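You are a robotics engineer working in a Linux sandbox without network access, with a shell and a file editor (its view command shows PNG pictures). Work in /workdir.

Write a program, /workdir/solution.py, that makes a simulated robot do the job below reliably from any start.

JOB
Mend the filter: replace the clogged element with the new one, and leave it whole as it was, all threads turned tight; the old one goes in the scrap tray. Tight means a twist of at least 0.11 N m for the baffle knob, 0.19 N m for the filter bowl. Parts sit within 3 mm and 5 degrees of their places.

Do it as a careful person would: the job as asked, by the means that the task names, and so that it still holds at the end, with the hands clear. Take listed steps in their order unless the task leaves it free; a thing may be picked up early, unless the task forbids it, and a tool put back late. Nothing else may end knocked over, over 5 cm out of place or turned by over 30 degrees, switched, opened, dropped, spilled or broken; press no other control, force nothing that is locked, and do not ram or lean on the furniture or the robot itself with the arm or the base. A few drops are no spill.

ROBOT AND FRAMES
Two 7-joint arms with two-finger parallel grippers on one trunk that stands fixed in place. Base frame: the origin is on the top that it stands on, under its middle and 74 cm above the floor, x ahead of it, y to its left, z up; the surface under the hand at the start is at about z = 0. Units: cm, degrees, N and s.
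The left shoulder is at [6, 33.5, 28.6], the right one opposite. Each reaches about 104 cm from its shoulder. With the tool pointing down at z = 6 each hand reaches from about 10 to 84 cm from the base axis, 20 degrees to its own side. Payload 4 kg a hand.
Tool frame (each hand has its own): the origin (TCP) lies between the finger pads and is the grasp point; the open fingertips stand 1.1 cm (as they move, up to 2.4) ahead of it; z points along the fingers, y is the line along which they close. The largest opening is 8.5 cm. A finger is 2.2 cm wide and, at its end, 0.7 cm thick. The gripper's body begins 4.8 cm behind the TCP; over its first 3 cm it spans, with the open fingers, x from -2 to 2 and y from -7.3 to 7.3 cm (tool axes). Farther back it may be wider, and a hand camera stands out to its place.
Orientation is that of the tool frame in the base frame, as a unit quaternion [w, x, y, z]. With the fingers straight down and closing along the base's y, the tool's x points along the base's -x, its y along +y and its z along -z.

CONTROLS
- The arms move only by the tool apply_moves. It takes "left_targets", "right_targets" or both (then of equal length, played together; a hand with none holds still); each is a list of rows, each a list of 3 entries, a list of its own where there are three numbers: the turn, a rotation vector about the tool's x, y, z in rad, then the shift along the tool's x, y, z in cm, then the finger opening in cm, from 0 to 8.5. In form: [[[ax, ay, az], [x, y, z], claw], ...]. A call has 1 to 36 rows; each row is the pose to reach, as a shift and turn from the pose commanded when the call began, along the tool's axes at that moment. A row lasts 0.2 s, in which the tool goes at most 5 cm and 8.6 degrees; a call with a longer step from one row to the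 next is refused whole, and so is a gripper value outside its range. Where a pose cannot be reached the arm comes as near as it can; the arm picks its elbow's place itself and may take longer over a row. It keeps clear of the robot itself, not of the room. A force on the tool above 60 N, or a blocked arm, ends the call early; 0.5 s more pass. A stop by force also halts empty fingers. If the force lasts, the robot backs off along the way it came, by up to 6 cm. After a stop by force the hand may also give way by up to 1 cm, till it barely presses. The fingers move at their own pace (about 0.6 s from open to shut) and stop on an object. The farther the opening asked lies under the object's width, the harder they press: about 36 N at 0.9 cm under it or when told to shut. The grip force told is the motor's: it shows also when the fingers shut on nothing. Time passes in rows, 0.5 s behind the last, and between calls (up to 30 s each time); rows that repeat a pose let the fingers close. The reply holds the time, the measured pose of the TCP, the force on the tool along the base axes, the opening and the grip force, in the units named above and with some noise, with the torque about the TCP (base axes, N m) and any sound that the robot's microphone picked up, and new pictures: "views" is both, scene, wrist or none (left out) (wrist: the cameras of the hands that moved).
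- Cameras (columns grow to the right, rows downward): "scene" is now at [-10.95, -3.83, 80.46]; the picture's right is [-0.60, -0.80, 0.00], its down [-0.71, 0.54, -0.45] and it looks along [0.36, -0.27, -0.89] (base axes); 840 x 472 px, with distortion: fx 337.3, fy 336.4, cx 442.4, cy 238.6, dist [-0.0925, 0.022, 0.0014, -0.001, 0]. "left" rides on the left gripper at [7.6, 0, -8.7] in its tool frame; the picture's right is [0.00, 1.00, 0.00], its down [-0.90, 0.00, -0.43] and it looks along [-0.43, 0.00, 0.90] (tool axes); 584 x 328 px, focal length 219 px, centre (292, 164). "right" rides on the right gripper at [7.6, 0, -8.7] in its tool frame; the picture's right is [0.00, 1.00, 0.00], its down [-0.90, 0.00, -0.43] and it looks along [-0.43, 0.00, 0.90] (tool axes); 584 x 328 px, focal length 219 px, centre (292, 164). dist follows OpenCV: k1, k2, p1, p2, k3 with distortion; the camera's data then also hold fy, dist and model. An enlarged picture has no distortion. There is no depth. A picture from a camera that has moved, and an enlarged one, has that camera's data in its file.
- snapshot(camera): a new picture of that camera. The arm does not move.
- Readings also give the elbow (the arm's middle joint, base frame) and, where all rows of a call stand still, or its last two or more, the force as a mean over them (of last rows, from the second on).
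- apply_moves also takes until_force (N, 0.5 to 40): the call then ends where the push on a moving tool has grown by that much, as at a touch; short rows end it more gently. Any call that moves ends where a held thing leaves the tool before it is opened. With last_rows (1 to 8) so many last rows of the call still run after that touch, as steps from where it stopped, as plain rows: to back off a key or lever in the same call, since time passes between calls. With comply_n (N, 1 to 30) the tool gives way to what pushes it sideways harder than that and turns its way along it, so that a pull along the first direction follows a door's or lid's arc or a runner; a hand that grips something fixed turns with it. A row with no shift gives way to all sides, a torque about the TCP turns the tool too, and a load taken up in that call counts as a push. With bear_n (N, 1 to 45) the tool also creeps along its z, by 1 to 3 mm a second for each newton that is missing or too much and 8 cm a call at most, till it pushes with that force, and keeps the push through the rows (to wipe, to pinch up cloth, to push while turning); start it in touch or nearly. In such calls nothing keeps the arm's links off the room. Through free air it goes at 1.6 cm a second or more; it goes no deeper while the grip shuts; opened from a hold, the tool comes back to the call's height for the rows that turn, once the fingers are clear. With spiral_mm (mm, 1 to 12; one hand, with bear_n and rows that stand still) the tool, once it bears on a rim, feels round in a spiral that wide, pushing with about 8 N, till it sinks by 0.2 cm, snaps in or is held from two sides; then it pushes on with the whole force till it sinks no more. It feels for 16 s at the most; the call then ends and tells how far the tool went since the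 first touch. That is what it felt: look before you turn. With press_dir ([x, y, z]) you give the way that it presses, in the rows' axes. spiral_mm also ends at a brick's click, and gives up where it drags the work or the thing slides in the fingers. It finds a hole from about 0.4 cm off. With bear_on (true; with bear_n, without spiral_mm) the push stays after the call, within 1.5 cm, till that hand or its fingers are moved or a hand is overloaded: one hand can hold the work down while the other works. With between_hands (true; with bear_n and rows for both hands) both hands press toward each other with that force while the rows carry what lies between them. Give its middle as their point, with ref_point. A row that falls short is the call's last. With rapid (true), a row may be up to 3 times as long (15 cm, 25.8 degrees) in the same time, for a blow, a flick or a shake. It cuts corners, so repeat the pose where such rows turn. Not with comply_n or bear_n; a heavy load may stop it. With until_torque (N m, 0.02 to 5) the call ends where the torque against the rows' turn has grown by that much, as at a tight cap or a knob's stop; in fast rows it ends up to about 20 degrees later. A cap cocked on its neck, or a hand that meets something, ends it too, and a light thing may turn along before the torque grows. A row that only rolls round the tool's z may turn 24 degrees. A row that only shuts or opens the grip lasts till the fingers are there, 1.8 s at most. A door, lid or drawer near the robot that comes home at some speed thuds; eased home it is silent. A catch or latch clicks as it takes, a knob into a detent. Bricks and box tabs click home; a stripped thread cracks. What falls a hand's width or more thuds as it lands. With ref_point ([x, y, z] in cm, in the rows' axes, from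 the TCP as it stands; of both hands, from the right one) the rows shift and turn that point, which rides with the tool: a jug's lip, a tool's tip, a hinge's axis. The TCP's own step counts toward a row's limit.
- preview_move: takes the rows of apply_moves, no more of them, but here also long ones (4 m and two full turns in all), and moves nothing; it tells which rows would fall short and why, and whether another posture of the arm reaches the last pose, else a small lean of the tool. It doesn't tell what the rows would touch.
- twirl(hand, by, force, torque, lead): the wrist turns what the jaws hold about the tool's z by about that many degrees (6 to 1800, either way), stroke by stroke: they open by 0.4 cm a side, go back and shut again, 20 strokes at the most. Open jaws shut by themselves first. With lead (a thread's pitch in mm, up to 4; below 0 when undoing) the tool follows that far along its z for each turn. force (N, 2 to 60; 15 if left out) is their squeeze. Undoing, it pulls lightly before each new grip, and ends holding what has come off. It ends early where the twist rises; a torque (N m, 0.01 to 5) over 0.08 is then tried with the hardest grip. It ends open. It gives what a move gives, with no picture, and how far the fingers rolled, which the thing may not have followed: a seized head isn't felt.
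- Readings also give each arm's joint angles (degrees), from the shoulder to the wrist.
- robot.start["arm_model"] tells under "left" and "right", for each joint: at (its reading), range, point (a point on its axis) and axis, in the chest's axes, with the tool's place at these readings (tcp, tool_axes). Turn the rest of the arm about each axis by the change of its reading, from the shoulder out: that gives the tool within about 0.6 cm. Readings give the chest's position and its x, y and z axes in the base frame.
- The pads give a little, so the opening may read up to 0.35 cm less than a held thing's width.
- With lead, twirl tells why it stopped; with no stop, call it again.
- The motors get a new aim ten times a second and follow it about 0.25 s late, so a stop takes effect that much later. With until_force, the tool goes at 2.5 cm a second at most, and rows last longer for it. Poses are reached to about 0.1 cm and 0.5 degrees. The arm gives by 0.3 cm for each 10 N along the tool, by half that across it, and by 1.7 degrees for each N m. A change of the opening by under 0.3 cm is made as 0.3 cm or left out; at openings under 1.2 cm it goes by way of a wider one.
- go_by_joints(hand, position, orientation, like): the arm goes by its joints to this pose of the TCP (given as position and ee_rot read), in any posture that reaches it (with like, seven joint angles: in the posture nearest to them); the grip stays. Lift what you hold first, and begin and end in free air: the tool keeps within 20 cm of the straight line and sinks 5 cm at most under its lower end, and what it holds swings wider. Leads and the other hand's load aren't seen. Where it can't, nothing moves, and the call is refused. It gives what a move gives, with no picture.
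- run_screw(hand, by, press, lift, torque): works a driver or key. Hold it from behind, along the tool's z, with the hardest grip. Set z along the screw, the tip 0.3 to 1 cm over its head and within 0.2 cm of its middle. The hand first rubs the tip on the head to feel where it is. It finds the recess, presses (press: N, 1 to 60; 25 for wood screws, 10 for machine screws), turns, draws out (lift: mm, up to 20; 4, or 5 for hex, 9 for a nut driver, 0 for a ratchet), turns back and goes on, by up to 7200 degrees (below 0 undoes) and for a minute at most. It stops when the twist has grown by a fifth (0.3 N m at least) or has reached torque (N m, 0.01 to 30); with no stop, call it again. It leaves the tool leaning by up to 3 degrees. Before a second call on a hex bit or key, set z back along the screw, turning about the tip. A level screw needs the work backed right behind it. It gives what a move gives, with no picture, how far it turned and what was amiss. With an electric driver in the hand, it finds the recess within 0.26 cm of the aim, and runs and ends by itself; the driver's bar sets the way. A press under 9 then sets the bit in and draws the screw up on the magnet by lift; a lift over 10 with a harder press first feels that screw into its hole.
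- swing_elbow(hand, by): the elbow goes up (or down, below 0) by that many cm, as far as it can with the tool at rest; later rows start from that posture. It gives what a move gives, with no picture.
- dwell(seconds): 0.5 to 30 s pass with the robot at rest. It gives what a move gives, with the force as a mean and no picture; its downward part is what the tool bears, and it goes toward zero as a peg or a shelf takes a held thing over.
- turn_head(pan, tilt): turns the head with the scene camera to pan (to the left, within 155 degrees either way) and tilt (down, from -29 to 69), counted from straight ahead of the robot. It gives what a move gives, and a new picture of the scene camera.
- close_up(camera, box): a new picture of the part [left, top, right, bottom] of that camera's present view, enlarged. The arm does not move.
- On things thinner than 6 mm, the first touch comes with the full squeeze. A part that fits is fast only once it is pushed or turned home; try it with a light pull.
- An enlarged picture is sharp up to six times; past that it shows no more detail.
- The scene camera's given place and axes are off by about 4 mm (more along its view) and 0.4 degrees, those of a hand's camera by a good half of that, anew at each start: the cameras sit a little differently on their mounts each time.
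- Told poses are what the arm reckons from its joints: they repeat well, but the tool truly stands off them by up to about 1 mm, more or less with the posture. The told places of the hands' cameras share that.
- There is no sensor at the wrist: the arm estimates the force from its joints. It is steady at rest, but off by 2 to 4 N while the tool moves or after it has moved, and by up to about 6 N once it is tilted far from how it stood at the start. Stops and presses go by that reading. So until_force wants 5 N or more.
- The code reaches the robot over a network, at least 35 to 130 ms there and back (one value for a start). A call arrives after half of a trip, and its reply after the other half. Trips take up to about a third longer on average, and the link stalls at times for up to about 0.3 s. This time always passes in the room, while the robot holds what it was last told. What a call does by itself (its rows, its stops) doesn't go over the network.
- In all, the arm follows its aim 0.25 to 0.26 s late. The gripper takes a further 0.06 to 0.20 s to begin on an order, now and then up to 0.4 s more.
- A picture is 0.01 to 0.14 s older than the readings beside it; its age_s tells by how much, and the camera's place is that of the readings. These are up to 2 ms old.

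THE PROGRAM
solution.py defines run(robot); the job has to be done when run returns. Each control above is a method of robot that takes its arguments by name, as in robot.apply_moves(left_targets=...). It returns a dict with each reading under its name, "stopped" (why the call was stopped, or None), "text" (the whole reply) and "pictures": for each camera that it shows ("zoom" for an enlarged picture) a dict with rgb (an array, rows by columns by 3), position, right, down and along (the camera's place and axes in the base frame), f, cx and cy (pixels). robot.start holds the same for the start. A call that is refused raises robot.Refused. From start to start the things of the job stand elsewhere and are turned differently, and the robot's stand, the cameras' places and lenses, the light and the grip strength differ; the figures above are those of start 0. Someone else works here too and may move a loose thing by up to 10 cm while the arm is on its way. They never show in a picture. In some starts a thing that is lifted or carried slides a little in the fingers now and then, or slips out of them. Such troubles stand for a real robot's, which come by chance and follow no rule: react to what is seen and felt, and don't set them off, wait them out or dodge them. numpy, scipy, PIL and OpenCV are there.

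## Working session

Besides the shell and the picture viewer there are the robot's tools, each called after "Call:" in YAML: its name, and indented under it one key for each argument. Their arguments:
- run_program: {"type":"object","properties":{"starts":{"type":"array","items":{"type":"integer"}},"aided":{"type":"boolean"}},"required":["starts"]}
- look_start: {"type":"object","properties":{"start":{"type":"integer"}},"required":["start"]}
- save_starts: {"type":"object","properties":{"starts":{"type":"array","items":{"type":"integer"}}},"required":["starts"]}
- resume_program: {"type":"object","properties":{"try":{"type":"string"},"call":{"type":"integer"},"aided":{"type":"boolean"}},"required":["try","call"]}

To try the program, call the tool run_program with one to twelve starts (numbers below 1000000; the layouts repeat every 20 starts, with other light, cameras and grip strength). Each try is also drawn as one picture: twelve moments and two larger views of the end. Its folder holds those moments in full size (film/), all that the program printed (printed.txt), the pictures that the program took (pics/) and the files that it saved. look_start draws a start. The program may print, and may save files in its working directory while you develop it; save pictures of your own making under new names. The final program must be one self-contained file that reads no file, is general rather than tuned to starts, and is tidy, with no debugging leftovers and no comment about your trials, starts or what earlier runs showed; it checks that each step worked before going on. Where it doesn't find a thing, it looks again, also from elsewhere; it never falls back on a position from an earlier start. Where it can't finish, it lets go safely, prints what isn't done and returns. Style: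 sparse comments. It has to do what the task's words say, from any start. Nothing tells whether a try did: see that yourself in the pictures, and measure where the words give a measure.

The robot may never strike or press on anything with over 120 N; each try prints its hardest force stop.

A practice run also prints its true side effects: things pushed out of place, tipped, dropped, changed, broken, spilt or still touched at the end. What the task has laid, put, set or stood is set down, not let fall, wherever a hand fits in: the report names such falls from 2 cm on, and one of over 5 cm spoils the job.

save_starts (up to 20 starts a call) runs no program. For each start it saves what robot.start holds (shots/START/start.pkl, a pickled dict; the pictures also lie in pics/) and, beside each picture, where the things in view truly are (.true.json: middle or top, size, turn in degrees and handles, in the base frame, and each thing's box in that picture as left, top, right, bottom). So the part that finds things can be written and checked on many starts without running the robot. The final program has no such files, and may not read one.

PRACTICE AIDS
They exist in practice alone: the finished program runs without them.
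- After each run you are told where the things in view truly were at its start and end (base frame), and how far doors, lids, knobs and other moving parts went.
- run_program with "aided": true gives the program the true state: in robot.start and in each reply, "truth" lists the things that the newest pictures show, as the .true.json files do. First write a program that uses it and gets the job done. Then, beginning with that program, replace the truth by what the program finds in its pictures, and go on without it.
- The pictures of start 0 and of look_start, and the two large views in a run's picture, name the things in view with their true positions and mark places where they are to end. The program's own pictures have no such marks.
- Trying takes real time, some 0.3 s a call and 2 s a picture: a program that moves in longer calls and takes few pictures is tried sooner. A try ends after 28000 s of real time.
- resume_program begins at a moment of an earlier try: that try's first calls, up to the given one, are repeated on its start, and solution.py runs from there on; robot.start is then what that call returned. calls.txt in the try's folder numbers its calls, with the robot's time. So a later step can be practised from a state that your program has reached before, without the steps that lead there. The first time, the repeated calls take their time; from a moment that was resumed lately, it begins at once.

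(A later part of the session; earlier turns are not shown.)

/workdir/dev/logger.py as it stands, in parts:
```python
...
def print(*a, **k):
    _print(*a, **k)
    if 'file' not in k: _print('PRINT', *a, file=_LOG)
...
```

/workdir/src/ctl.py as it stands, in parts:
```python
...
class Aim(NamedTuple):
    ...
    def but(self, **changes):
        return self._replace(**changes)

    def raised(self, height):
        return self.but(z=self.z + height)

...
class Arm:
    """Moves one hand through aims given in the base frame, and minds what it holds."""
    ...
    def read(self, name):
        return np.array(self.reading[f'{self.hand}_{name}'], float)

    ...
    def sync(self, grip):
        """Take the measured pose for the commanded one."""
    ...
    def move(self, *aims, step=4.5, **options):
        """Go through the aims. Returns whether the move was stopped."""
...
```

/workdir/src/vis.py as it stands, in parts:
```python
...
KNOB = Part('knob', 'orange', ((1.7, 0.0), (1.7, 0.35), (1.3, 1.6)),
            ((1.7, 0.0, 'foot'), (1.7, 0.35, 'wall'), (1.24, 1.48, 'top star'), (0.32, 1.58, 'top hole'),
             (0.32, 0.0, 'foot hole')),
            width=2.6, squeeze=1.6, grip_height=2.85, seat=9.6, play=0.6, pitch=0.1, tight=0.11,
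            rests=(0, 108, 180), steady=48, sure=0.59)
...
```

View /tmp/m701.png

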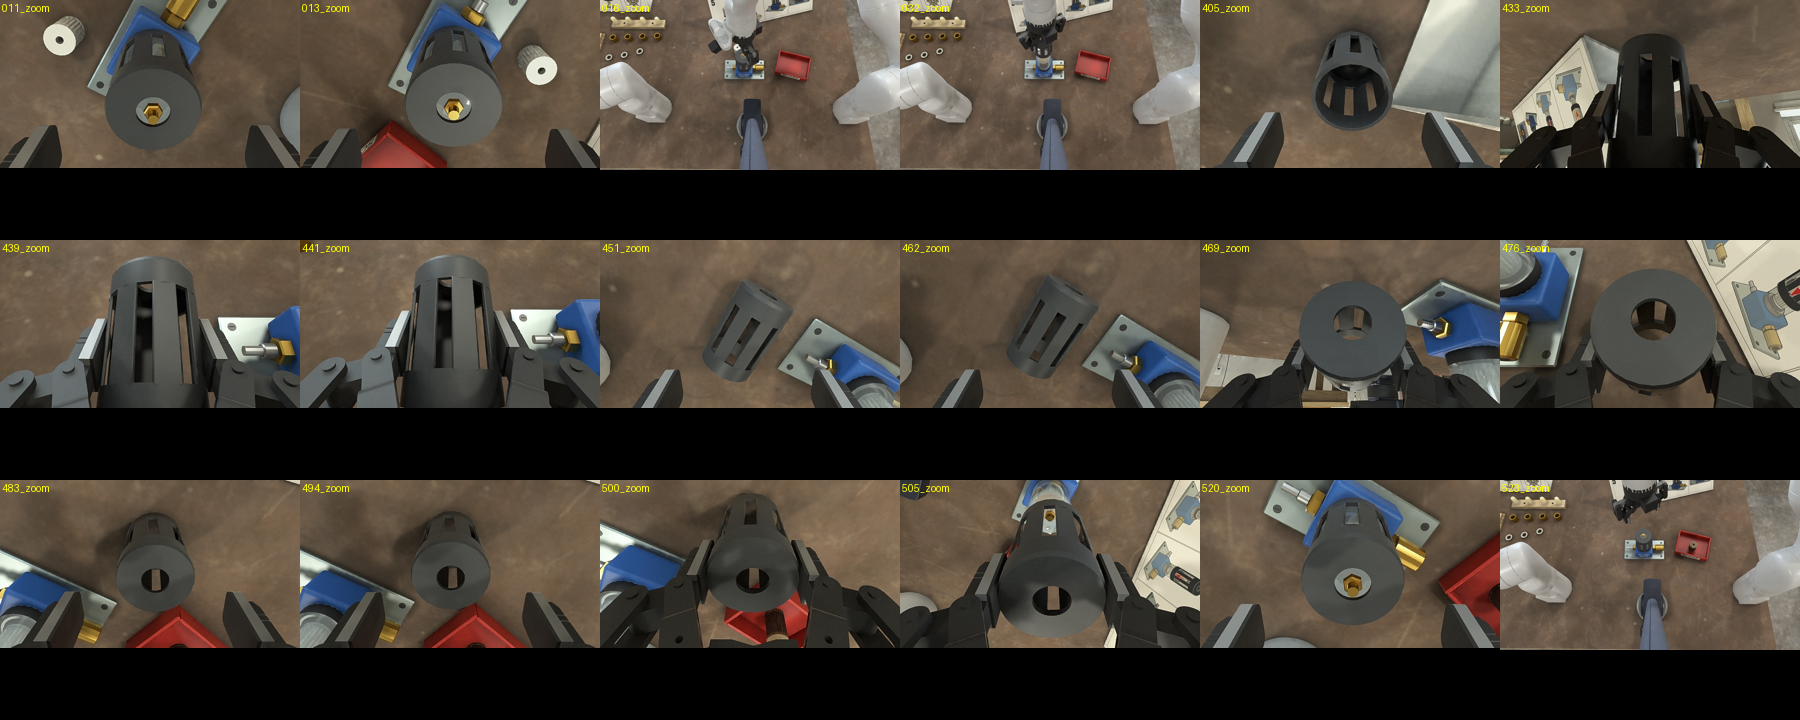

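Call:
run_program:
  starts: [710,711,712,713,714,715,716,717,718,719]
  aided: false

```text
start 710: the program ran to its end; ended at 581 s after 360 calls; force stops 0; side effects: none; picture: runs/049_start710/film.png
truly, at the start (base frame, cm): new element middle [8.5, -3.3, 1.8], turned -42.0 degrees; filter bowl middle [21.0, -2.0, 9.2], turned -90.0 degrees; bowl guard middle [21.0, -2.0, 8.8], turned -90.0 degrees; clogged element middle [21.0, -2.0, 7.8], turned -90.0 degrees; scrap tray top [31.0, -19.4, 0.4], turned -108.0 degrees; leaflet middle [54.1, -3.9, 13.3], turned -95.0 degrees; scrap tray middle [31.0, -19.4, 1.4], turned -108.0 degrees
truly, at the end (base frame, cm): swirl ring middle [21.0, -2.0, 5.3], turned -90.0 degrees; baffle knob middle [21.0, -2.0, 10.4], turned 154.0 degrees; filter bowl middle [21.0, -2.0, 9.2], turned -25.0 degrees; bowl guard middle [21.0, -2.0, 8.8], turned -90.0 degrees; clogged element middle [31.3, -19.8, 2.2], turned -90.0 degrees; scrap tray top [31.0, -19.4, 0.4], turned -108.0 degrees; scrap tray middle [31.0, -19.4, 1.4], turned -108.0 degrees; leaflet middle [54.1, -3.9, 13.3], turned -95.0 degrees; push-in bulb middle [40.5, 50.5, 3.2], turned -90.0 degrees; push-in bulb middle [40.5, 44.7, 3.2], turned -90.0 degrees; pendant stem middle [29.0, 62.0, 11.6], turned -90.0 degrees; socket sleeve middle [33.5, 50.2, 1.3], turned -90.0 degrees; leaflet middle [56.9, 60.0, 13.3], turned -90.0 degrees; socket sleeve middle [33.8, 44.4, 1.3], turned -90.0 degrees; push-in bulb middle [40.5, 38.9, 3.2], turned -90.0 degrees; spacer ring middle [25.5, 50.5, 0.5], turned -90.0 degrees
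The filter is mended.

start 711: the program ran to its end; ended at 592 s after 355 calls; force stops 0; side effects: none; picture: runs/049_start711/film.png
truly, at the start (base frame, cm): new element middle [17.7, 10.1, 1.8], turned -106.0 degrees; baffle knob middle [26.0, -2.0, 10.4], turned -90.0 degrees; filter bowl middle [26.0, -2.0, 9.2], turned -90.0 degrees; bowl guard middle [26.0, -2.0, 8.8], turned -90.0 degrees; scrap tray top [25.9, -19.8, 0.4], turned -94.0 degrees; leaflet middle [54.6, 1.4, 13.3], turned -85.0 degrees; push-in bulb middle [45.5, 33.1, 3.2], turned -90.0 degrees; socket sleeve middle [39.4, 32.8, 1.3], turned -90.0 degrees; push-in bulb middle [45.5, 38.9, 3.2], turned -90.0 degrees; socket sleeve middle [39.1, 38.6, 1.3], turned -90.0 degrees; scrap tray middle [25.9, -19.8, 1.4], turned -94.0 degrees; spacer ring middle [33.2, 39.1, 0.5], turned -90.0 degrees; push-in bulb middle [45.5, 44.7, 3.2], turned -90.0 degrees
truly, at the end (base frame, cm): swirl ring middle [26.0, -2.0, 5.3], turned -90.0 degrees; new element middle [25.9, -2.0, 7.8], turned -106.0 degrees; baffle knob middle [26.0, -2.0, 10.4], turned -119.0 degrees; filter bowl middle [26.0, -2.0, 9.2], turned -18.0 degrees; bowl guard middle [26.0, -2.0, 8.8], turned -91.0 degrees; clogged element middle [25.3, -20.0, 2.2], turned -91.0 degrees; scrap tray top [25.9, -19.8, 0.4], turned -94.0 degrees; scrap tray middle [25.9, -19.8, 1.4], turned -94.0 degrees; leaflet middle [54.6, 1.4, 13.3], turned -85.0 degrees; pendant stem middle [34.0, 62.0, 11.6], turned -90.0 degrees; push-in bulb middle [45.5, 50.5, 3.2], turned -90.0 degrees; socket sleeve middle [38.5, 50.2, 1.3], turned -90.0 degrees; push-in bulb middle [45.5, 44.7, 3.2], turned -90.0 degrees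; spacer ring middle [30.5, 50.5, 0.5], turned -90.0 degrees; socket sleeve middle [38.8, 44.4, 1.3], turned -90.0 degrees; spacer ring middle [31.6, 44.8, 0.5], turned -90.0 degrees
The filter is mended.

start 712: the program ran to its end; ended at 593 s after 363 calls; force stops 0; side effects: none; picture: runs/049_start712/film.png
truly, at the start (base frame, cm): new element middle [8.4, 6.9, 1.8], turned -177.0 degrees; filter bowl middle [26.0, -2.0, 9.2], turned -90.0 degrees; bowl guard middle [26.0, -2.0, 8.8], turned -90.0 degrees; scrap tray top [37.3, 6.1, 0.4], turned 108.0 degrees; leaflet middle [58.3, -9.3, 13.3], turned -81.0 degrees; push-in bulb middle [45.5, 33.1, 3.2], turned -90.0 degrees; socket sleeve middle [39.4, 32.8, 1.3], turned -90.0 degrees; scrap tray middle [37.3, 6.1, 1.4], turned 108.0 degrees; push-in bulb middle [45.5, 38.9, 3.2], turned -90.0 degrees; socket sleeve middle [39.1, 38.6, 1.3], turned -90.0 degrees; spacer ring middle [33.2, 39.1, 0.5], turned -90.0 degrees; push-in bulb middle [45.5, 44.7, 3.2], turned -90.0 degrees; socket sleeve middle [38.8, 44.4, 1.3], turned -90.0 degrees; spacer ring middle [31.6, 44.8, 0.5], turned -90.0 degrees; push-in bulb middle [45.5, 50.5, 3.2], turned -90.0 degrees; socket sleeve middle [38.5, 50.2, 1.3], turned -90.0 degrees
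truly, at the end (base frame, cm): swirl ring middle [26.0, -2.0, 5.3], turned -90.0 degrees; new element middle [26.0, -1.9, 7.8], turned -176.0 degrees; baffle knob middle [26.0, -2.0, 10.4], turned 174.0 degrees; filter bowl middle [26.0, -2.0, 9.2], turned -10.0 degrees; bowl guard middle [26.0, -2.0, 8.8], turned -91.0 degrees; clogged element middle [37.0, 6.2, 2.2], turned -90.0 degrees; scrap tray top [37.3, 6.1, 0.4], turned 108.0 degrees; scrap tray middle [37.3, 6.1, 1.4], turned 108.0 degrees; leaflet middle [58.3, -9.3, 13.3], turned -81.0 degrees; pendant stem middle [34.0, 62.0, 11.6], turned -90.0 degrees; push-in bulb middle [45.5, 50.5, 3.2], turned -90.0 degrees; socket sleeve middle [38.5, 50.2, 1.3], turned -90.0 degrees; push-in bulb middle [45.5, 44.7, 3.2], turned -90.0 degrees; spacer ring middle [30.5, 50.5, 0.5], turned -90.0 degrees; socket sleeve middle [38.8, 44.4, 1.3], turned -90.0 degrees; spacer ring middle [31.6, 44.8, 0.5], turned -90.0 degrees
The filter is mended.

start 713: the program ran to its end; ended at 618 s after 351 calls; force stops 0; side effects: none; picture: runs/049_start713/film.png
truly, at the start (base frame, cm): new element middle [31.2, 6.0, 1.8], turned 7.0 degrees; filter bowl middle [21.0, 3.0, 9.2], turned -90.0 degrees; bowl guard middle [21.0, 3.0, 8.8], turned -90.0 degrees; scrap tray top [21.4, -21.5, 0.4], turned -128.0 degrees; leaflet middle [48.4, -0.7, 13.3], turned -84.0 degrees; push-in bulb middle [40.5, 38.1, 3.2], turned -90.0 degrees; scrap tray middle [21.4, -21.5, 1.4], turned -128.0 degrees; socket sleeve middle [34.4, 37.8, 1.3], turned -90.0 degrees; push-in bulb middle [40.5, 43.9, 3.2], turned -90.0 degrees; socket sleeve middle [34.1, 43.6, 1.3], turned -90.0 degrees; push-in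 bulb middle [40.5, 49.7, 3.2], turned -90.0 degrees
truly, at the end (base frame, cm): new element middle [20.9, 3.0, 7.8], turned -22.0 degrees; baffle knob middle [21.0, 3.0, 10.4], turned 121.0 degrees; filter bowl middle [21.0, 3.0, 9.2], turned -28.0 degrees; bowl guard middle [21.0, 3.0, 8.8], turned -93.0 degrees; clogged element middle [19.7, -21.8, 2.2], turned -106.0 degrees; scrap tray top [21.4, -21.5, 0.4], turned -128.0 degrees; leaflet middle [48.4, -0.7, 13.3], turned -84.0 degrees; scrap tray middle [21.4, -21.5, 1.4], turned -128.0 degrees; push-in bulb middle [40.5, 55.5, 3.2], turned -90.0 degrees; push-in bulb middle [40.5, 49.7, 3.2], turned -90.0 degrees; push-in bulb middle [40.5, 43.9, 3.2], turned -90.0 degrees; socket sleeve middle [33.5, 55.2, 1.3], turned -90.0 degrees; socket sleeve middle [33.8, 49.4, 1.3], turned -90.0 degrees; pendant stem middle [29.0, 67.0, 11.6], turned -90.0 degrees; leaflet middle [56.9, 65.0, 13.3], turned -90.0 degrees; socket sleeve middle [34.1, 43.6, 1.3], turned -90.0 degrees
The filter is mended.

start 714: the program ran to its end; ended at 601 s after 352 calls; force stops 0; side effects: none; picture: runs/049_start714/film.png
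truly, at the start (base frame, cm): new element middle [30.2, -2.9, 1.8], turned 152.0 degrees; filter bowl middle [21.0, -12.0, 9.2], turned -90.0 degrees; bowl guard middle [21.0, -12.0, 8.8], turned -90.0 degrees; scrap tray top [26.4, -27.6, 0.4], turned -69.0 degrees; leaflet middle [51.3, -23.0, 13.3], turned -98.0 degrees; scrap tray middle [26.4, -27.6, 1.4], turned -69.0 degrees; push-in bulb middle [40.5, 23.1, 3.2], turned -90.0 degrees
truly, at the end (base frame, cm): new element middle [21.0, -12.0, 7.8], turned -164.0 degrees; baffle knob middle [21.0, -12.0, 10.4], turned 156.0 degrees; filter bowl middle [21.0, -12.0, 9.2], turned -16.0 degrees; bowl guard middle [21.0, -12.0, 8.8], turned -91.0 degrees; clogged element middle [26.5, -27.7, 2.2], turned -103.0 degrees; scrap tray top [26.4, -27.6, 0.4], turned -69.0 degrees; scrap tray middle [26.4, -27.6, 1.4], turned -69.0 degrees; leaflet middle [51.3, -23.0, 13.3], turned -98.0 degrees; pendant stem middle [29.0, 52.0, 11.6], turned -90.0 degrees; leaflet middle [56.9, 50.0, 13.3], turned -90.0 degrees; push-in bulb middle [40.5, 40.5, 3.2], turned -90.0 degrees; socket sleeve middle [33.5, 40.2, 1.3], turned -90.0 degrees; socket cross middle [32.5, 68.0, 1.7], turned -45.0 degrees; push-in bulb middle [40.5, 34.7, 3.2], turned -90.0 degrees; medium bead middle [16.1, 58.7, 1.7], turned -90.0 degrees; spacer ring middle [25.5, 40.5, 0.5], turned -90.0 degrees
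The filter is mended.

start 715: the program ran to its end; ended at 584 s after 341 calls; force stops 0; side effects: none; picture: runs/049_start715/film.png
truly, at the start (base frame, cm): new element middle [29.7, -1.6, 1.8], turned -130.0 degrees; baffle knob middle [21.0, 3.0, 10.4], turned -90.0 degrees; filter bowl middle [21.0, 3.0, 9.2], turned -90.0 degrees; bowl guard middle [21.0, 3.0, 8.8], turned -90.0 degrees; scrap tray top [19.5, -13.1, 0.4], turned -108.0 degrees; leaflet middle [48.2, 4.8, 13.3], turned -94.0 degrees; scrap tray middle [19.5, -13.1, 1.4], turned -108.0 degrees; push-in bulb middle [40.5, 38.1, 3.2], turned -90.0 degrees
truly, at the end (base frame, cm): swirl ring middle [21.0, 2.9, 5.3], turned -90.0 degrees; new element middle [21.0, 2.9, 7.8], turned -131.0 degrees; baffle knob middle [21.0, 3.0, 10.4], turned 151.0 degrees; filter bowl middle [21.0, 3.0, 9.2], turned -29.0 degrees; bowl guard middle [21.0, 3.0, 8.8], turned -90.0 degrees; clogged element middle [19.3, -13.4, 2.2], turned -90.0 degrees; scrap tray top [19.5, -13.1, 0.4], turned -108.0 degrees; scrap tray middle [19.5, -13.1, 1.4], turned -108.0 degrees; leaflet middle [48.2, 4.8, 13.3], turned -94.0 degrees; push-in bulb middle [40.5, 55.5, 3.2], turned -90.0 degrees; push-in bulb middle [40.5, 49.7, 3.2], turned -90.0 degrees; push-in bulb middle [40.5, 43.9, 3.2], turned -90.0 degrees; socket sleeve middle [33.5, 55.2, 1.3], turned -90.0 degrees; socket sleeve middle [33.8, 49.4, 1.3], turned -90.0 degrees; pendant stem middle [29.0, 67.0, 11.6], turned -90.0 degrees; leaflet middle [56.9, 65.0, 13.3], turned -90.0 degrees
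The filter is mended.

start 716: the program ran to its end; ended at 570 s after 343 calls; force stops 0; side effects: none; picture: runs/049_start716/film.png
truly, at the start (base frame, cm): new element middle [32.7, 5.6, 1.8], turned 122.0 degrees; baffle knob middle [26.0, -2.0, 10.4], turned -90.0 degrees; filter bowl middle [26.0, -2.0, 9.2], turned -90.0 degrees; bowl guard middle [26.0, -2.0, 8.8], turned -90.0 degrees; clogged element middle [26.0, -2.0, 7.8], turned -90.0 degrees; scrap tray top [26.0, -26.1, 0.4], turned -106.0 degrees; leaflet middle [54.4, -3.5, 13.3], turned -82.0 degrees; scrap tray middle [26.0, -26.1, 1.4], turned -106.0 degrees; push-in bulb middle [45.5, 33.1, 3.2], turned -90.0 degrees; socket sleeve middle [39.4, 32.8, 1.3], turned -90.0 degrees
truly, at the end (base frame, cm): swirl ring middle [26.0, -2.0, 5.3], turned -90.0 degrees; new element middle [26.0, -2.0, 7.8], turned 136.0 degrees; baffle knob middle [26.0, -2.0, 10.4], turned 173.0 degrees; filter bowl middle [26.0, -2.0, 9.2], turned -19.0 degrees; bowl guard middle [26.0, -2.0, 8.8], turned -87.0 degrees; clogged element middle [25.5, -26.4, 2.2], turned -94.0 degrees; scrap tray top [26.0, -26.1, 0.4], turned -106.0 degrees; leaflet middle [54.4, -3.5, 13.3], turned -82.0 degrees; scrap tray middle [26.0, -26.1, 1.4], turned -106.0 degrees; pendant stem middle [34.0, 62.0, 11.6], turned -90.0 degrees; push-in bulb middle [45.5, 50.5, 3.2], turned -90.0 degrees; socket sleeve middle [38.5, 50.2, 1.3], turned -90.0 degrees; push-in bulb middle [45.5, 44.7, 3.2], turned -90.0 degrees; spacer ring middle [30.5, 50.5, 0.5], turned -90.0 degrees; socket sleeve middle [38.8, 44.4, 1.3], turned -90.0 degrees; spacer ring middle [31.6, 44.8, 0.5], turned -90.0 degrees
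The filter is mended.

start 717: the program ran to its end; ended at 575 s after 356 calls; force stops 0; side effects: none; picture: runs/049_start717/film.png
truly, at the start (base frame, cm): new element middle [26.2, 10.1, 1.8], turned -75.0 degrees; baffle knob middle [26.0, -2.0, 10.4], turned -90.0 degrees; filter bowl middle [26.0, -2.0, 9.2], turned -90.0 degrees; bowl guard middle [26.0, -2.0, 8.8], turned -90.0 degrees; scrap tray top [15.7, -7.5, 0.4], turned -90.0 degrees; leaflet middle [54.8, 2.6, 13.3], turned -75.0 degrees; push-in bulb middle [45.5, 33.1, 3.2], turned -90.0 degrees; socket sleeve middle [39.4, 32.8, 1.3], turned -90.0 degrees; scrap tray middle [15.7, -7.5, 1.4], turned -90.0 degrees; push-in bulb middle [45.5, 38.9, 3.2], turned -90.0 degrees; socket sleeve middle [39.1, 38.6, 1.3], turned -90.0 degrees
truly, at the end (base frame, cm): swirl ring middle [26.0, -2.0, 5.3], turned -90.0 degrees; new element middle [26.0, -2.0, 7.8], turned -89.0 degrees; baffle knob middle [26.0, -2.0, 10.4], turned -126.0 degrees; filter bowl middle [26.0, -2.0, 9.2], turned -18.0 degrees; bowl guard middle [26.0, -2.0, 8.8], turned -90.0 degrees; clogged element middle [15.7, -7.1, 2.2], turned -75.0 degrees; scrap tray top [15.7, -7.5, 0.4], turned -90.0 degrees; scrap tray middle [15.7, -7.5, 1.4], turned -90.0 degrees; leaflet middle [54.8, 2.6, 13.3], turned -75.0 degrees; pendant stem middle [34.0, 62.0, 11.6], turned -90.0 degrees; push-in bulb middle [45.5, 50.5, 3.2], turned -90.0 degrees; socket sleeve middle [38.5, 50.2, 1.3], turned -90.0 degrees; push-in bulb middle [45.5, 44.7, 3.2], turned -90.0 degrees; spacer ring middle [30.5, 50.5, 0.5], turned -90.0 degrees; socket sleeve middle [38.8, 44.4, 1.3], turned -90.0 degrees; spacer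 ring middle [31.6, 44.8, 0.5], turned -90.0 degrees
The filter is mended.

start 718: the program ran to its end; ended at 560 s after 347 calls; force stops 0; side effects: none; picture: runs/049_start718/film.png
truly, at the start (base frame, cm): new element middle [27.9, 9.4, 1.8], turned 144.0 degrees; baffle knob middle [16.0, -2.0, 10.4], turned -90.0 degrees; filter bowl middle [16.0, -2.0, 9.2], turned -90.0 degrees; bowl guard middle [16.0, -2.0, 8.8], turned -90.0 degrees; scrap tray top [21.0, -21.3, 0.4], turned -101.0 degrees; leaflet middle [47.2, -3.4, 13.3], turned -75.0 degrees; scrap tray middle [21.0, -21.3, 1.4], turned -101.0 degrees; push-in bulb middle [35.5, 33.1, 3.2], turned -90.0 degrees
truly, at the end (base frame, cm): new element middle [16.0, -2.1, 7.8], turned 144.0 degrees; baffle knob middle [16.0, -2.0, 10.4], turned 141.0 degrees; filter bowl middle [16.0, -2.0, 9.2], turned -18.0 degrees; bowl guard middle [16.0, -2.0, 8.8], turned -90.0 degrees; clogged element middle [19.7, -22.3, 2.2], turned -93.0 degrees; scrap tray top [21.0, -21.3, 0.4], turned -101.0 degrees; scrap tray middle [21.0, -21.3, 1.4], turned -101.0 degrees; leaflet middle [47.2, -3.4, 13.3], turned -75.0 degrees; leaflet middle [51.9, 60.0, 13.3], turned -90.0 degrees; push-in bulb middle [35.5, 50.5, 3.2], turned -90.0 degrees; push-in bulb middle [35.5, 44.7, 3.2], turned -90.0 degrees; socket sleeve middle [28.5, 50.2, 1.3], turned -90.0 degrees; pendant stem middle [24.0, 62.0, 11.6], turned -90.0 degrees; push-in bulb middle [35.5, 38.9, 3.2], turned -90.0 degrees; socket sleeve middle [28.8, 44.4, 1.3], turned -90.0 degrees; spacer ring middle [20.5, 50.5, 0.5], turned -90.0 degrees
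The filter is mended.

start 719: the program ran to its end; ended at 559 s after 338 calls; force stops 0; side effects: none; picture: runs/049_start719/film.png
truly, at the start (base frame, cm): new element middle [30.1, 15.2, 1.8], turned 180.0 degrees; baffle knob middle [21.0, 3.0, 10.4], turned -90.0 degrees; filter bowl middle [21.0, 3.0, 9.2], turned -90.0 degrees; bowl guard middle [21.0, 3.0, 8.8], turned -90.0 degrees; scrap tray top [28.1, -15.8, 0.4], turned -92.0 degrees; leaflet middle [55.4, 0.8, 13.3], turned -84.0 degrees; scrap tray middle [28.1, -15.8, 1.4], turned -92.0 degrees; push-in bulb middle [40.5, 38.1, 3.2], turned -90.0 degrees; socket sleeve middle [34.4, 37.8, 1.3], turned -90.0 degrees
truly, at the end (base frame, cm): swirl ring middle [21.0, 3.0, 5.3], turned -90.0 degrees; new element middle [21.0, 3.0, 7.8], turned 180.0 degrees; baffle knob middle [21.0, 3.0, 10.4], turned 153.0 degrees; filter bowl middle [21.0, 3.0, 9.2], turned -27.0 degrees; bowl guard middle [21.0, 3.0, 8.8], turned -90.0 degrees; clogged element middle [28.2, -15.9, 2.2], turned -90.0 degrees; scrap tray top [28.1, -15.8, 0.4], turned -92.0 degrees; scrap tray middle [28.1, -15.8, 1.4], turned -92.0 degrees; push-in bulb middle [40.5, 55.5, 3.2], turned -90.0 degrees; push-in bulb middle [40.5, 49.7, 3.2], turned -90.0 degrees; leaflet middle [55.4, 0.8, 13.3], turned -84.0 degrees; push-in bulb middle [40.5, 43.9, 3.2], turned -90.0 degrees; socket sleeve middle [33.5, 55.2, 1.3], turned -90.0 degrees; socket sleeve middle [33.8, 49.4, 1.3], turned -90.0 degrees; pendant stem middle [29.0, 67.0, 11.6], turned -90.0 degrees; leaflet middle [56.9, 65.0, 13.3], turned -90.0 degrees
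The filter is mended.
```

```bash
cd /workdir; head -c 1500 runs/048_start702/calls.txt; echo; for r in 048_start702 048_start709 049_start710 048_start704; do echo $r; ls runs/$r/pics | grep zoom.png | tr '\n' ' '; echo; done
python3 - <<'E'
from PIL import Image, ImageDraw
import glob
runs=['048_start702','048_start709','049_start710','048_start704']
W,H=150,100
N=12
rows=[]
for r in runs:
    fs=sorted(glob.glob(f'runs/{r}/pics/*_zoom.png'))
    fs=fs[-24:]
    rows+= [fs[:12],fs[12:]]
im=Image.new('RGB',(W*N,H*len(rows)))
for j,fs in enumerate(rows):
    for k,f in enumerate(fs):
        p=Image.open(f).convert('RGB'); p.thumbnail((W,H))
        ImageDraw.Draw(p).text((2,2),f.split('/')[1][-3:]+' '+f.split('/')[-1][:3],fill=(255,255,0))
        im.paste(p,(k*W,j*H))
im.save('/tmp/mm.png')
E
```

```text
1 3.4 s apply_moves
2 4.5 s apply_moves
3 12.6 s go_by_joints
4 13.9 s turn_head
5 14.0 s close_up
6 17.3 s apply_moves
7 17.4 s snapshot
8 19.4 s apply_moves
9 19.4 s close_up
10 23.6 s apply_moves
11 23.7 s close_up
12 24.4 s snapshot
13 24.5 s close_up
14 29.5 s apply_moves
15 29.6 s close_up
16 29.8 s preview_move
17 29.8 s preview_move
18 31.0 s apply_moves
19 31.8 s apply_moves
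20 35.5 s apply_moves
21 36.7 s apply_moves
22 39.0 s apply_moves
23 41.2 s apply_moves
24 41.3 s close_up
25 42.1 s snapshot
26 42.1 s close_up
27 43.0 s preview_move
28 46.8 s apply_moves
29 46.8 s close_up
30 48.3 s apply_moves
31 52.3 s apply_moves
32 53.4 s apply_moves
33 55.0 s apply_moves
34 55.1 s preview_move
35 56.4 s apply_moves
36 56.4 s close_up
37 57.5 s preview_move
38 57.5 s preview_move
39 61.8 s apply_moves
40 62.5 s apply_moves
41 66.3 s apply_moves
42 67.4 s apply_moves
43 68.4 s apply_moves
44 69.6 s apply_moves
45 75.0 s apply_moves
46 75.7 s apply_moves
47 76.9 s apply_moves
48 81.9 s apply_moves
49 82.9 s apply_moves
50 87.7 s apply_moves
51 88.5 s apply_moves
52 89.8 s apply_moves
53 94.9 s apply_moves
54 96.1 s apply_moves
55 100.9 s apply_moves
56 101.7 s apply_moves
57 103.4 s apply_moves
58 105.4 s apply_moves
59 105.4 s close_up
60 106.2 s snapshot
61 106.3 s close_up
62 107.0 s preview_move
63 107.2 s preview_move
64 107.3 s preview_move
65 107.4 s preview_move
66 107.5 s preview_move
67 114.7 s apply_moves
68 114.8 s close_up
69 116.2 s apply_moves
70 120.2 s apply
048_start702
006_zoom.png 011_zoom.png 013_zoom.png 016_zoom.png 019_zoom.png 030_zoom.png 032_zoom.png 036_zoom.png 044_zoom.png 075_zoom.png 077_zoom.png 086_zoom.png 094_zoom.png 145_zoom.png 147_zoom.png 152_zoom.png 160_zoom.png 170_zoom.png 174_zoom.png 177_zoom.png 186_zoom.png 189_zoom.png 195_zoom.png 199_zoom.png 202_zoom.png 208_zoom.png 212_zoom.png 219_zoom.png 225_zoom.png 228_zoom.png 232_zoom.png 238_zoom.png 260_zoom.png 324_zoom.png 330_zoom.png 333_zoom.png 340_zoom.png 344_zoom.png 375_zoom.png 381_zoom.png 384_zoom.png 391_zoom.png 395_zoom.png 410_zoom.png 413_zoom.png 
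048_start709
006_zoom.png 011_zoom.png 013_zoom.png 016_zoom.png 019_zoom.png 032_zoom.png 043_zoom.png 045_zoom.png 049_zoom.png 057_zoom.png 087_zoom.png 089_zoom.png 098_zoom.png 106_zoom.png 157_zoom.png 159_zoom.png 162_zoom.png 170_zoom.png 180_zoom.png 184_zoom.png 188_zoom.png 196_zoom.png 199_zoom.png 206_zoom.png 209_zoom.png 215_zoom.png 219_zoom.png 226_zoom.png 232_zoom.png 235_zoom.png 242_zoom.png 246_zoom.png 337_zoom.png 343_zoom.png 346_zoom.png 352_zoom.png 357_zoom.png 383_zoom.png 390_zoom.png 393_zoom.png 399_zoom.png 403_zoom.png 420_zoom.png 423_zoom.png 
049_start710
006_zoom.png 011_zoom.png 013_zoom.png 016_zoom.png 019_zoom.png 030_zoom.png 032_zoom.png 036_zoom.png 044_zoom.png 075_zoom.png 077_zoom.png 086_zoom.png 094_zoom.png 145_zoom.png 147_zoom.png 155_zoom.png 162_zoom.png 172_zoom.png 177_zoom.png 180_zoom.png 188_zoom.png 192_zoom.png 198_zoom.png 201_zoom.png 207_zoom.png 212_zoom.png 227_zoom.png 233_zoom.png 236_zoom.png 243_zoom.png 247_zoom.png 311_zoom.png 318_zoom.png 321_zoom.png 327_zoom.png 331_zoom.png 363_zoom.png 369_zoom.png 373_zoom.png 379_zoom.png 383_zoom.png 400_zoom.png 403_zoom.png 
048_start704
006_zoom.png 011_zoom.png 013_zoom.png 016_zoom.png 019_zoom.png 030_zoom.png 032_zoom.png 036_zoom.png 044_zoom.png 074_zoom.png 076_zoom.png 082_zoom.png 090_zoom.png 145_zoom.png 150_zoom.png 155_zoom.png 158_zoom.png 165_zoom.png 167_zoom.png 170_zoom.png 178_zoom.png 188_zoom.png 192_zoom.png 195_zoom.png 204_zoom.png 207_zoom.png 213_zoom.png 216_zoom.png 223_zoom.png 227_zoom.png 234_zoom.png 240_zoom.png 243_zoom.png 249_zoom.png 254_zoom.png 315_zoom.png 321_zoom.png 324_zoom.png 332_zoom.png 346_zoom.png 372_zoom.png 379_zoom.png 382_zoom.png 389_zoom.png 393_zoom.png 410_zoom.png 413_zoom.png 
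```

View /tmp/mm.png

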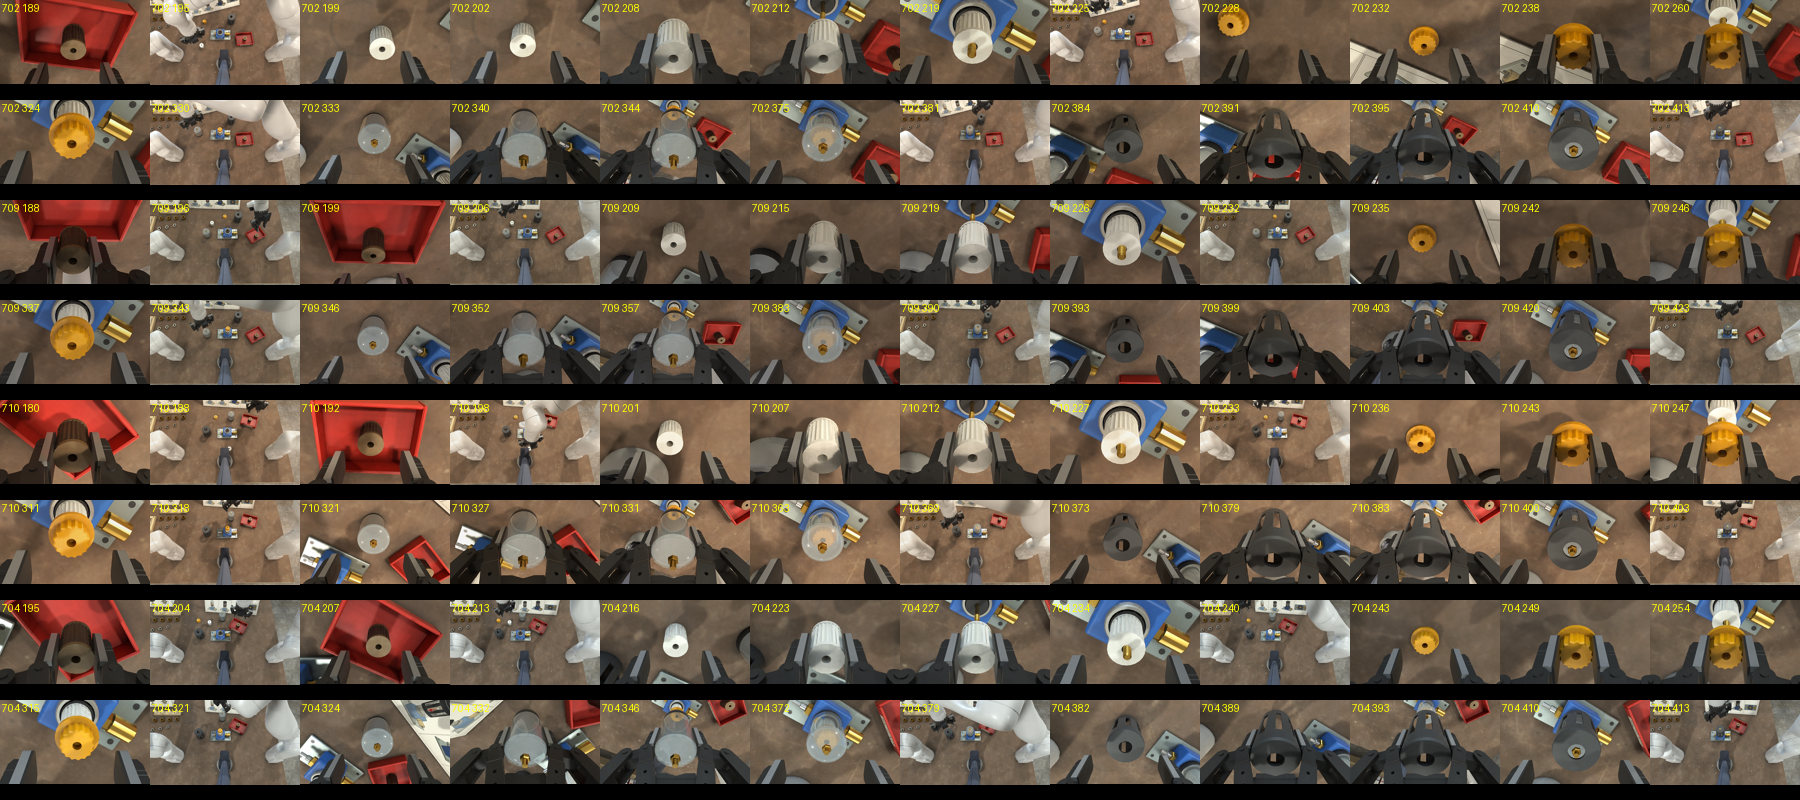

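```bash
cd /workdir; ls dev; cat build.sh; cmp solution.py runs/049_start719/solution.py && echo same; for r in 048_start702 049_start711; do echo $r; grep -n -E "close_up" runs/$r/calls.txt | tail -16 | tr '\n' ';'; echo; done; sed -n 272,284p runs/048_start702/calls.txt
```

```text
ctl_v2.py
ctl_v3.py
ctl_v4.py
ctl_v5.py
ctl_v6.py
ctl_v7.py
ctl_v8.py
ctl_v9.py
drop.py
drop2.py
dropB.py
dropK.py
e1.py
e2.py
e3.py
e4.py
e5.py
e6.py
e6f.py
e7.py
e8.py
e9.py
ed.py
h1.py
h2.py
h3.py
h4.py
ins.py
lg.py
lib0.py
lib1.py
logger.py
mock.py
pk.py
res.py
res394.py
res397.py
res622.py
res622a.py
res622b.py
resL.py
resT.py
sheet.py
slips.py
solution_20of20.py
solution_v10.py
solution_v8.py
solution_v9.py
tz.py
v.sh
vis_v1.py
vis_v2.py
vis_v3.py
vis_v4.py
vis_v5.py
vis_v6.py
vis_v8.py
vis_v9.py
#!/bin/bash
# build.sh [dev]
cd /workdir
cat src/vis.py src/ctl.py > solution.py
[ "$1" = dev ] && cat dev/logger.py $2 >> solution.py
python3 -m pyflakes solution.py 2>/dev/null | head; python3 -c "import ast;ast.parse(open('solution.py').read())"; wc -l solution.py
same
048_start702
195:195 314.0 s close_up;198:198 324.4 s close_up;204:204 333.5 s close_up;224:224 354.1 s close_up;283:283 477.5 s close_up;289:289 480.0 s close_up;292:292 484.1 s close_up;298:298 492.7 s close_up;302:302 497.9 s close_up;331:331 564.5 s close_up;337:337 567.0 s close_up;340:340 569.8 s close_up;346:346 578.1 s close_up;350:350 583.1 s close_up;364:364 609.8 s close_up;367:367 611.7 s close_up;
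049_start711
196:196 312.6 s close_up;199:199 316.6 s close_up;206:206 329.1 s close_up;210:210 334.3 s close_up;273:273 470.8 s close_up;279:279 473.2 s close_up;282:282 476.0 s close_up;288:288 484.6 s close_up;292:292 489.2 s close_up;316:316 542.2 s close_up;322:322 544.7 s close_up;325:325 547.5 s close_up;332:332 557.0 s close_up;336:336 561.9 s close_up;351:351 589.1 s close_up;354:354 591.0 s close_up;
272 465.9 s apply_moves
273 466.8 s apply_moves
274 467.8 s apply_moves
275 469.1 s apply_moves
276 470.3 s apply_moves
277 471.2 s apply_moves
278 472.2 s apply_moves
279 473.3 s apply_moves
280 474.8 s apply_moves
281 476.1 s apply_moves
282 477.5 s apply_moves
283 477.5 s close_up
284 477.8 s preview_move
```

```bash
cd /workdir; cat > dev/resU.py <<'E'


def run(robot):
    arm = Arm(robot, 'right')
    arm.sync(float(arm.read('gripper_width')))
    print('aim', np.round(arm.aim, 2))
    opened = arm.aim
    arm.move(opened, opened)
    zero = arm.read('wrist_torque')[2]
    arm.move(opened.but(grip=KNOB.squeeze))
    shut = arm.aim
    print('zero', zero, 'gripped', arm.read('wrist_torque')[2], arm.read('gripper_width'), arm.read('finger_force'))
    out = []
    for angle in range(2, 62, 3):
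        arm.move(shut.but(yaw=shut.yaw + angle))
        out.append((angle, round(arm.read('wrist_torque')[2] - zero, 2)))
    print('undoing', out)
    arm.move(arm.aim.but(grip=opened.grip))
    print('open again', arm.read('wrist_torque')[2] - zero)
    arm.move(arm.aim.raised(6))
E
cat src/vis.py src/ctl.py dev/resU.py > solution.py
```

```text
(no output)
```

Call:
resume_program:
  try: "048_start702"
  call: 281

```text
start 702: the program ran to its end; ended at 496 s after 24 calls; force stops 0; side effects: none; picture: runs/050_start702/film.png
truly, at the start (base frame, cm): new element middle [12.1, 15.9, 1.8], turned -77.0 degrees; filter bowl middle [21.0, 3.0, 9.2], turned -90.0 degrees; bowl guard middle [21.0, 3.0, 8.8], turned -90.0 degrees; scrap tray top [17.6, -14.5, 0.4], turned -85.0 degrees; leaflet middle [51.4, 10.2, 13.3], turned -73.0 degrees; push-in bulb middle [40.5, 38.1, 3.2], turned -90.0 degrees; socket sleeve middle [34.4, 37.8, 1.3], turned -90.0 degrees; push-in bulb middle [40.5, 43.9, 3.2], turned -90.0 degrees; socket sleeve middle [34.1, 43.6, 1.3], turned -90.0 degrees; scrap tray middle [17.6, -14.5, 1.4], turned -85.0 degrees; push-in bulb middle [40.5, 49.7, 3.2], turned -90.0 degrees; spacer ring middle [28.2, 44.1, 0.5], turned -90.0 degrees; socket sleeve middle [33.8, 49.4, 1.3], turned -90.0 degrees
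truly, at the end (base frame, cm): swirl ring middle [21.0, 3.0, 5.3], turned -91.0 degrees; new element middle [21.0, 3.0, 7.8], turned -79.0 degrees; baffle knob middle [21.0, 3.0, 10.4], turned 25.0 degrees; filter bowl middle [22.0, 18.9, 4.6], turned -29.0 degrees; bowl guard middle [32.0, -5.1, 4.2], turned -90.0 degrees; clogged element middle [17.3, -14.7, 2.2], turned -90.0 degrees; scrap tray top [17.6, -14.5, 0.4], turned -85.0 degrees; scrap tray middle [17.6, -14.5, 1.4], turned -85.0 degrees; leaflet middle [51.4, 10.2, 13.3], turned -73.0 degrees; push-in bulb middle [40.5, 55.5, 3.2], turned -90.0 degrees; push-in bulb middle [40.5, 49.7, 3.2], turned -90.0 degrees; push-in bulb middle [40.5, 43.9, 3.2], turned -90.0 degrees; socket sleeve middle [33.5, 55.2, 1.3], turned -90.0 degrees; socket sleeve middle [33.8, 49.4, 1.3], turned -90.0 degrees; pendant stem middle [29.0, 67.0, 11.6], turned -90.0 degrees; leaflet middle [56.9, 65.0, 13.3], turned -90.0 degrees
aim [ 2.0950e+01  2.9000e+00  1.2480e+01 -1.6575e+02  3.0000e-02  3.8400e+00]
zero -0.04 gripped -0.13 2.52 24.9
undoing [(2, np.float64(-0.32)), (5, np.float64(-0.4)), (8, np.float64(-0.28)), (11, np.float64(-0.26)), (14, np.float64(-0.17)), (17, np.float64(-0.12)), (20, np.float64(0.06)), (23, np.float64(0.02)), (26, np.float64(-0.05)), (29, np.float64(0.0)), (32, np.float64(-0.02)), (35, np.float64(-0.07)), (38, np.float64(0.04)), (41, np.float64(0.1)), (44, np.float64(0.02)), (47, np.float64(0.09)), (50, np.float64(0.12)), (53, np.float64(0.04)), (56, np.float64(0.01)), (59, np.float64(0.05))]
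open again 0.09
```

Call:
resume_program:
  try: "049_start711"
  call: 271

```text
start 711: the program ran to its end; ended at 490 s after 24 calls; force stops 0; side effects: none; picture: runs/051_start711/film.png
truly, at the start (base frame, cm): new element middle [17.7, 10.1, 1.8], turned -106.0 degrees; baffle knob middle [26.0, -2.0, 10.4], turned -90.0 degrees; filter bowl middle [26.0, -2.0, 9.2], turned -90.0 degrees; bowl guard middle [26.0, -2.0, 8.8], turned -90.0 degrees; scrap tray top [25.9, -19.8, 0.4], turned -94.0 degrees; leaflet middle [54.6, 1.4, 13.3], turned -85.0 degrees; push-in bulb middle [45.5, 33.1, 3.2], turned -90.0 degrees; socket sleeve middle [39.4, 32.8, 1.3], turned -90.0 degrees; push-in bulb middle [45.5, 38.9, 3.2], turned -90.0 degrees; socket sleeve middle [39.1, 38.6, 1.3], turned -90.0 degrees; scrap tray middle [25.9, -19.8, 1.4], turned -94.0 degrees; spacer ring middle [33.2, 39.1, 0.5], turned -90.0 degrees; push-in bulb middle [45.5, 44.7, 3.2], turned -90.0 degrees
truly, at the end (base frame, cm): swirl ring middle [26.0, -2.0, 5.3], turned -90.0 degrees; new element middle [26.1, -2.0, 7.8], turned -105.0 degrees; baffle knob middle [26.0, -2.0, 10.4], turned -66.0 degrees; filter bowl middle [37.8, -5.9, 4.6], turned -17.0 degrees; bowl guard middle [27.0, 12.1, 4.2], turned -92.0 degrees; clogged element middle [25.3, -20.0, 2.2], turned -91.0 degrees; scrap tray top [25.9, -19.8, 0.4], turned -94.0 degrees; scrap tray middle [25.9, -19.8, 1.4], turned -94.0 degrees; leaflet middle [54.6, 1.4, 13.3], turned -85.0 degrees; pendant stem middle [34.0, 62.0, 11.6], turned -90.0 degrees; push-in bulb middle [45.5, 50.5, 3.2], turned -90.0 degrees; socket sleeve middle [38.5, 50.2, 1.3], turned -90.0 degrees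; push-in bulb middle [45.5, 44.7, 3.2], turned -90.0 degrees; spacer ring middle [30.5, 50.5, 0.5], turned -90.0 degrees; socket sleeve middle [39.4, 32.8, 1.3], turned -90.0 degrees; socket sleeve middle [38.8, 44.4, 1.3], turned -90.0 degrees
aim [ 2.5970e+01 -2.0900e+00  1.2530e+01 -1.6541e+02  1.0000e-02  3.8300e+00]
zero 0.03 gripped 0.14 2.52 31.5
undoing [(2, np.float64(-0.12)), (5, np.float64(-0.34)), (8, np.float64(-0.39)), (11, np.float64(-0.31)), (14, np.float64(-0.33)), (17, np.float64(-0.21)), (20, np.float64(-0.26)), (23, np.float64(-0.07)), (26, np.float64(-0.14)), (29, np.float64(-0.1)), (32, np.float64(-0.06)), (35, np.float64(-0.05)), (38, np.float64(-0.02)), (41, np.float64(-0.09)), (44, np.float64(-0.15)), (47, np.float64(-0.05)), (50, np.float64(-0.01)), (53, np.float64(0.0)), (56, np.float64(-0.05)), (59, np.float64(-0.03))]
open again -0.019999999999999997
```

```bash
cd /workdir; ./build.sh; cmp solution.py runs/049_start719/solution.py && echo restored
```

```text
1424 solution.py
restored
```

```bash
cd /workdir; for r in runs/048_start70? runs/049_start71?; do cmp -s solution.py $r/solution.py || echo "differs: $r"; done; echo compared; python3 -m py_compile solution.py && echo compiles; grep -c "^def run" solution.py; grep -n -i -E "truth|[^_]open\(|pickle|debug|log\.txt|imwrite|\.save\(" solution.py; grep -n "#" solution.py; tail -n +1 runs/048_start70?/printed.txt runs/049_start71?/printed.txt | grep -v -E "^$" | paste -sd' ' | sed 's/==> runs\//\n/g; s/\/printed.txt <==/:/g'
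```

```text
compared
compiles
1
23:    edges: tuple        # circles with their kind: rim of a top or foot, hole in one, line on the wall
24:    width: float        # where the fingers hold it
25:    squeeze: float      # opening asked
26:    grip_height: float  # of the TCP above its foot
27:    seat: float         # height of its foot in the whole filter
28:    play: float = 0.0   # how far above its seat it rests before it is fastened
31:    rests: tuple = (0, 90)  # tilts at which it can rest on the table
32:    steady: float = 16.0    # tilt from which it falls back on its foot
34:    sure: float = 0.4       # score of a fit that tells it from look-alikes
70:FILTER_BASE = (15.0, 7.5, 0.5), (14.0, 2.6, 3.8), (6.4, 6.4, 4.6)  # boxes: plate, ports, head
73:TIPS = 2.4  # how far the fingertips reach past the TCP
74:CAMERA = np.array([7.6, 0, -8.7])  # of the hand, in the tool frame
75:NEAR = 13  # within which a thing that someone has moved is found again
76:HOVER = 4.4  # TCP height above a part that is looked at
78:LEANS = -40, 60  # within which the hand and its camera stay off the table
134:        self.scale = 1.0  # pixels per cm at the thing looked at
491:        self.load = None  # the part carried
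492:        self.hold = None  # its pose in the tool frame
493:        self.facing = defaultdict(float)  # how far each part has been turned; for the load, less the tool's yaw
655:        self.shift = np.zeros(3)  # of the hand's camera from its told place, in tool axes
688:        self.bare = np.zeros(len(self.CELLS), bool)  # in the newest pictures
689:        self.charted = self.bare.copy()  # once seen bare, or under a known thing
690:        self.axis, self.heading = None, None  # of the filter
810:        self.stroke = None  # least and greatest yaw for turning a part on the filter
811:        self.height_error = 0.0  # of what the hand's camera measures on the filter
812:        self.tried = []  # aims tried since the last one that worked
814:    # Getting about
904:    # Looking
1039:    # Taking and putting down
1206:    # Work on the filter
1283:            # The twist felt on a fluted knob varies with the angle, so short strokes go on from where the last ended.
1417:                # Losing the old element is no reason to leave the filter in pieces.

048_start700: The filter is mended. 
048_start701: The clogged element: it slipped out of the fingers. The guard: it slipped out of the fingers. The guard: it had to be set down for a new grip. The guard: it had to be set down for a new grip. The filter is mended. 
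048_start702: The filter is mended. 
048_start703: The filter is mended. 
048_start704: The knob: it slipped out of the fingers. The filter is mended. 
048_start705: The filter is mended. 
048_start706: The filter is mended. 
048_start707: The filter is mended. 
048_start708: The filter is mended. 
048_start709: The guard: it slipped out of the fingers. The filter is mended. 
049_start710: The filter is mended. 
049_start711: The filter is mended. 
049_start712: The filter is mended. 
049_start713: The filter is mended. 
049_start714: The filter is mended. 
049_start715: The filter is mended. 
049_start716: The filter is mended. 
049_start717: The filter is mended. 
049_start718: The filter is mended. 
049_start719: The filter is mended.
```

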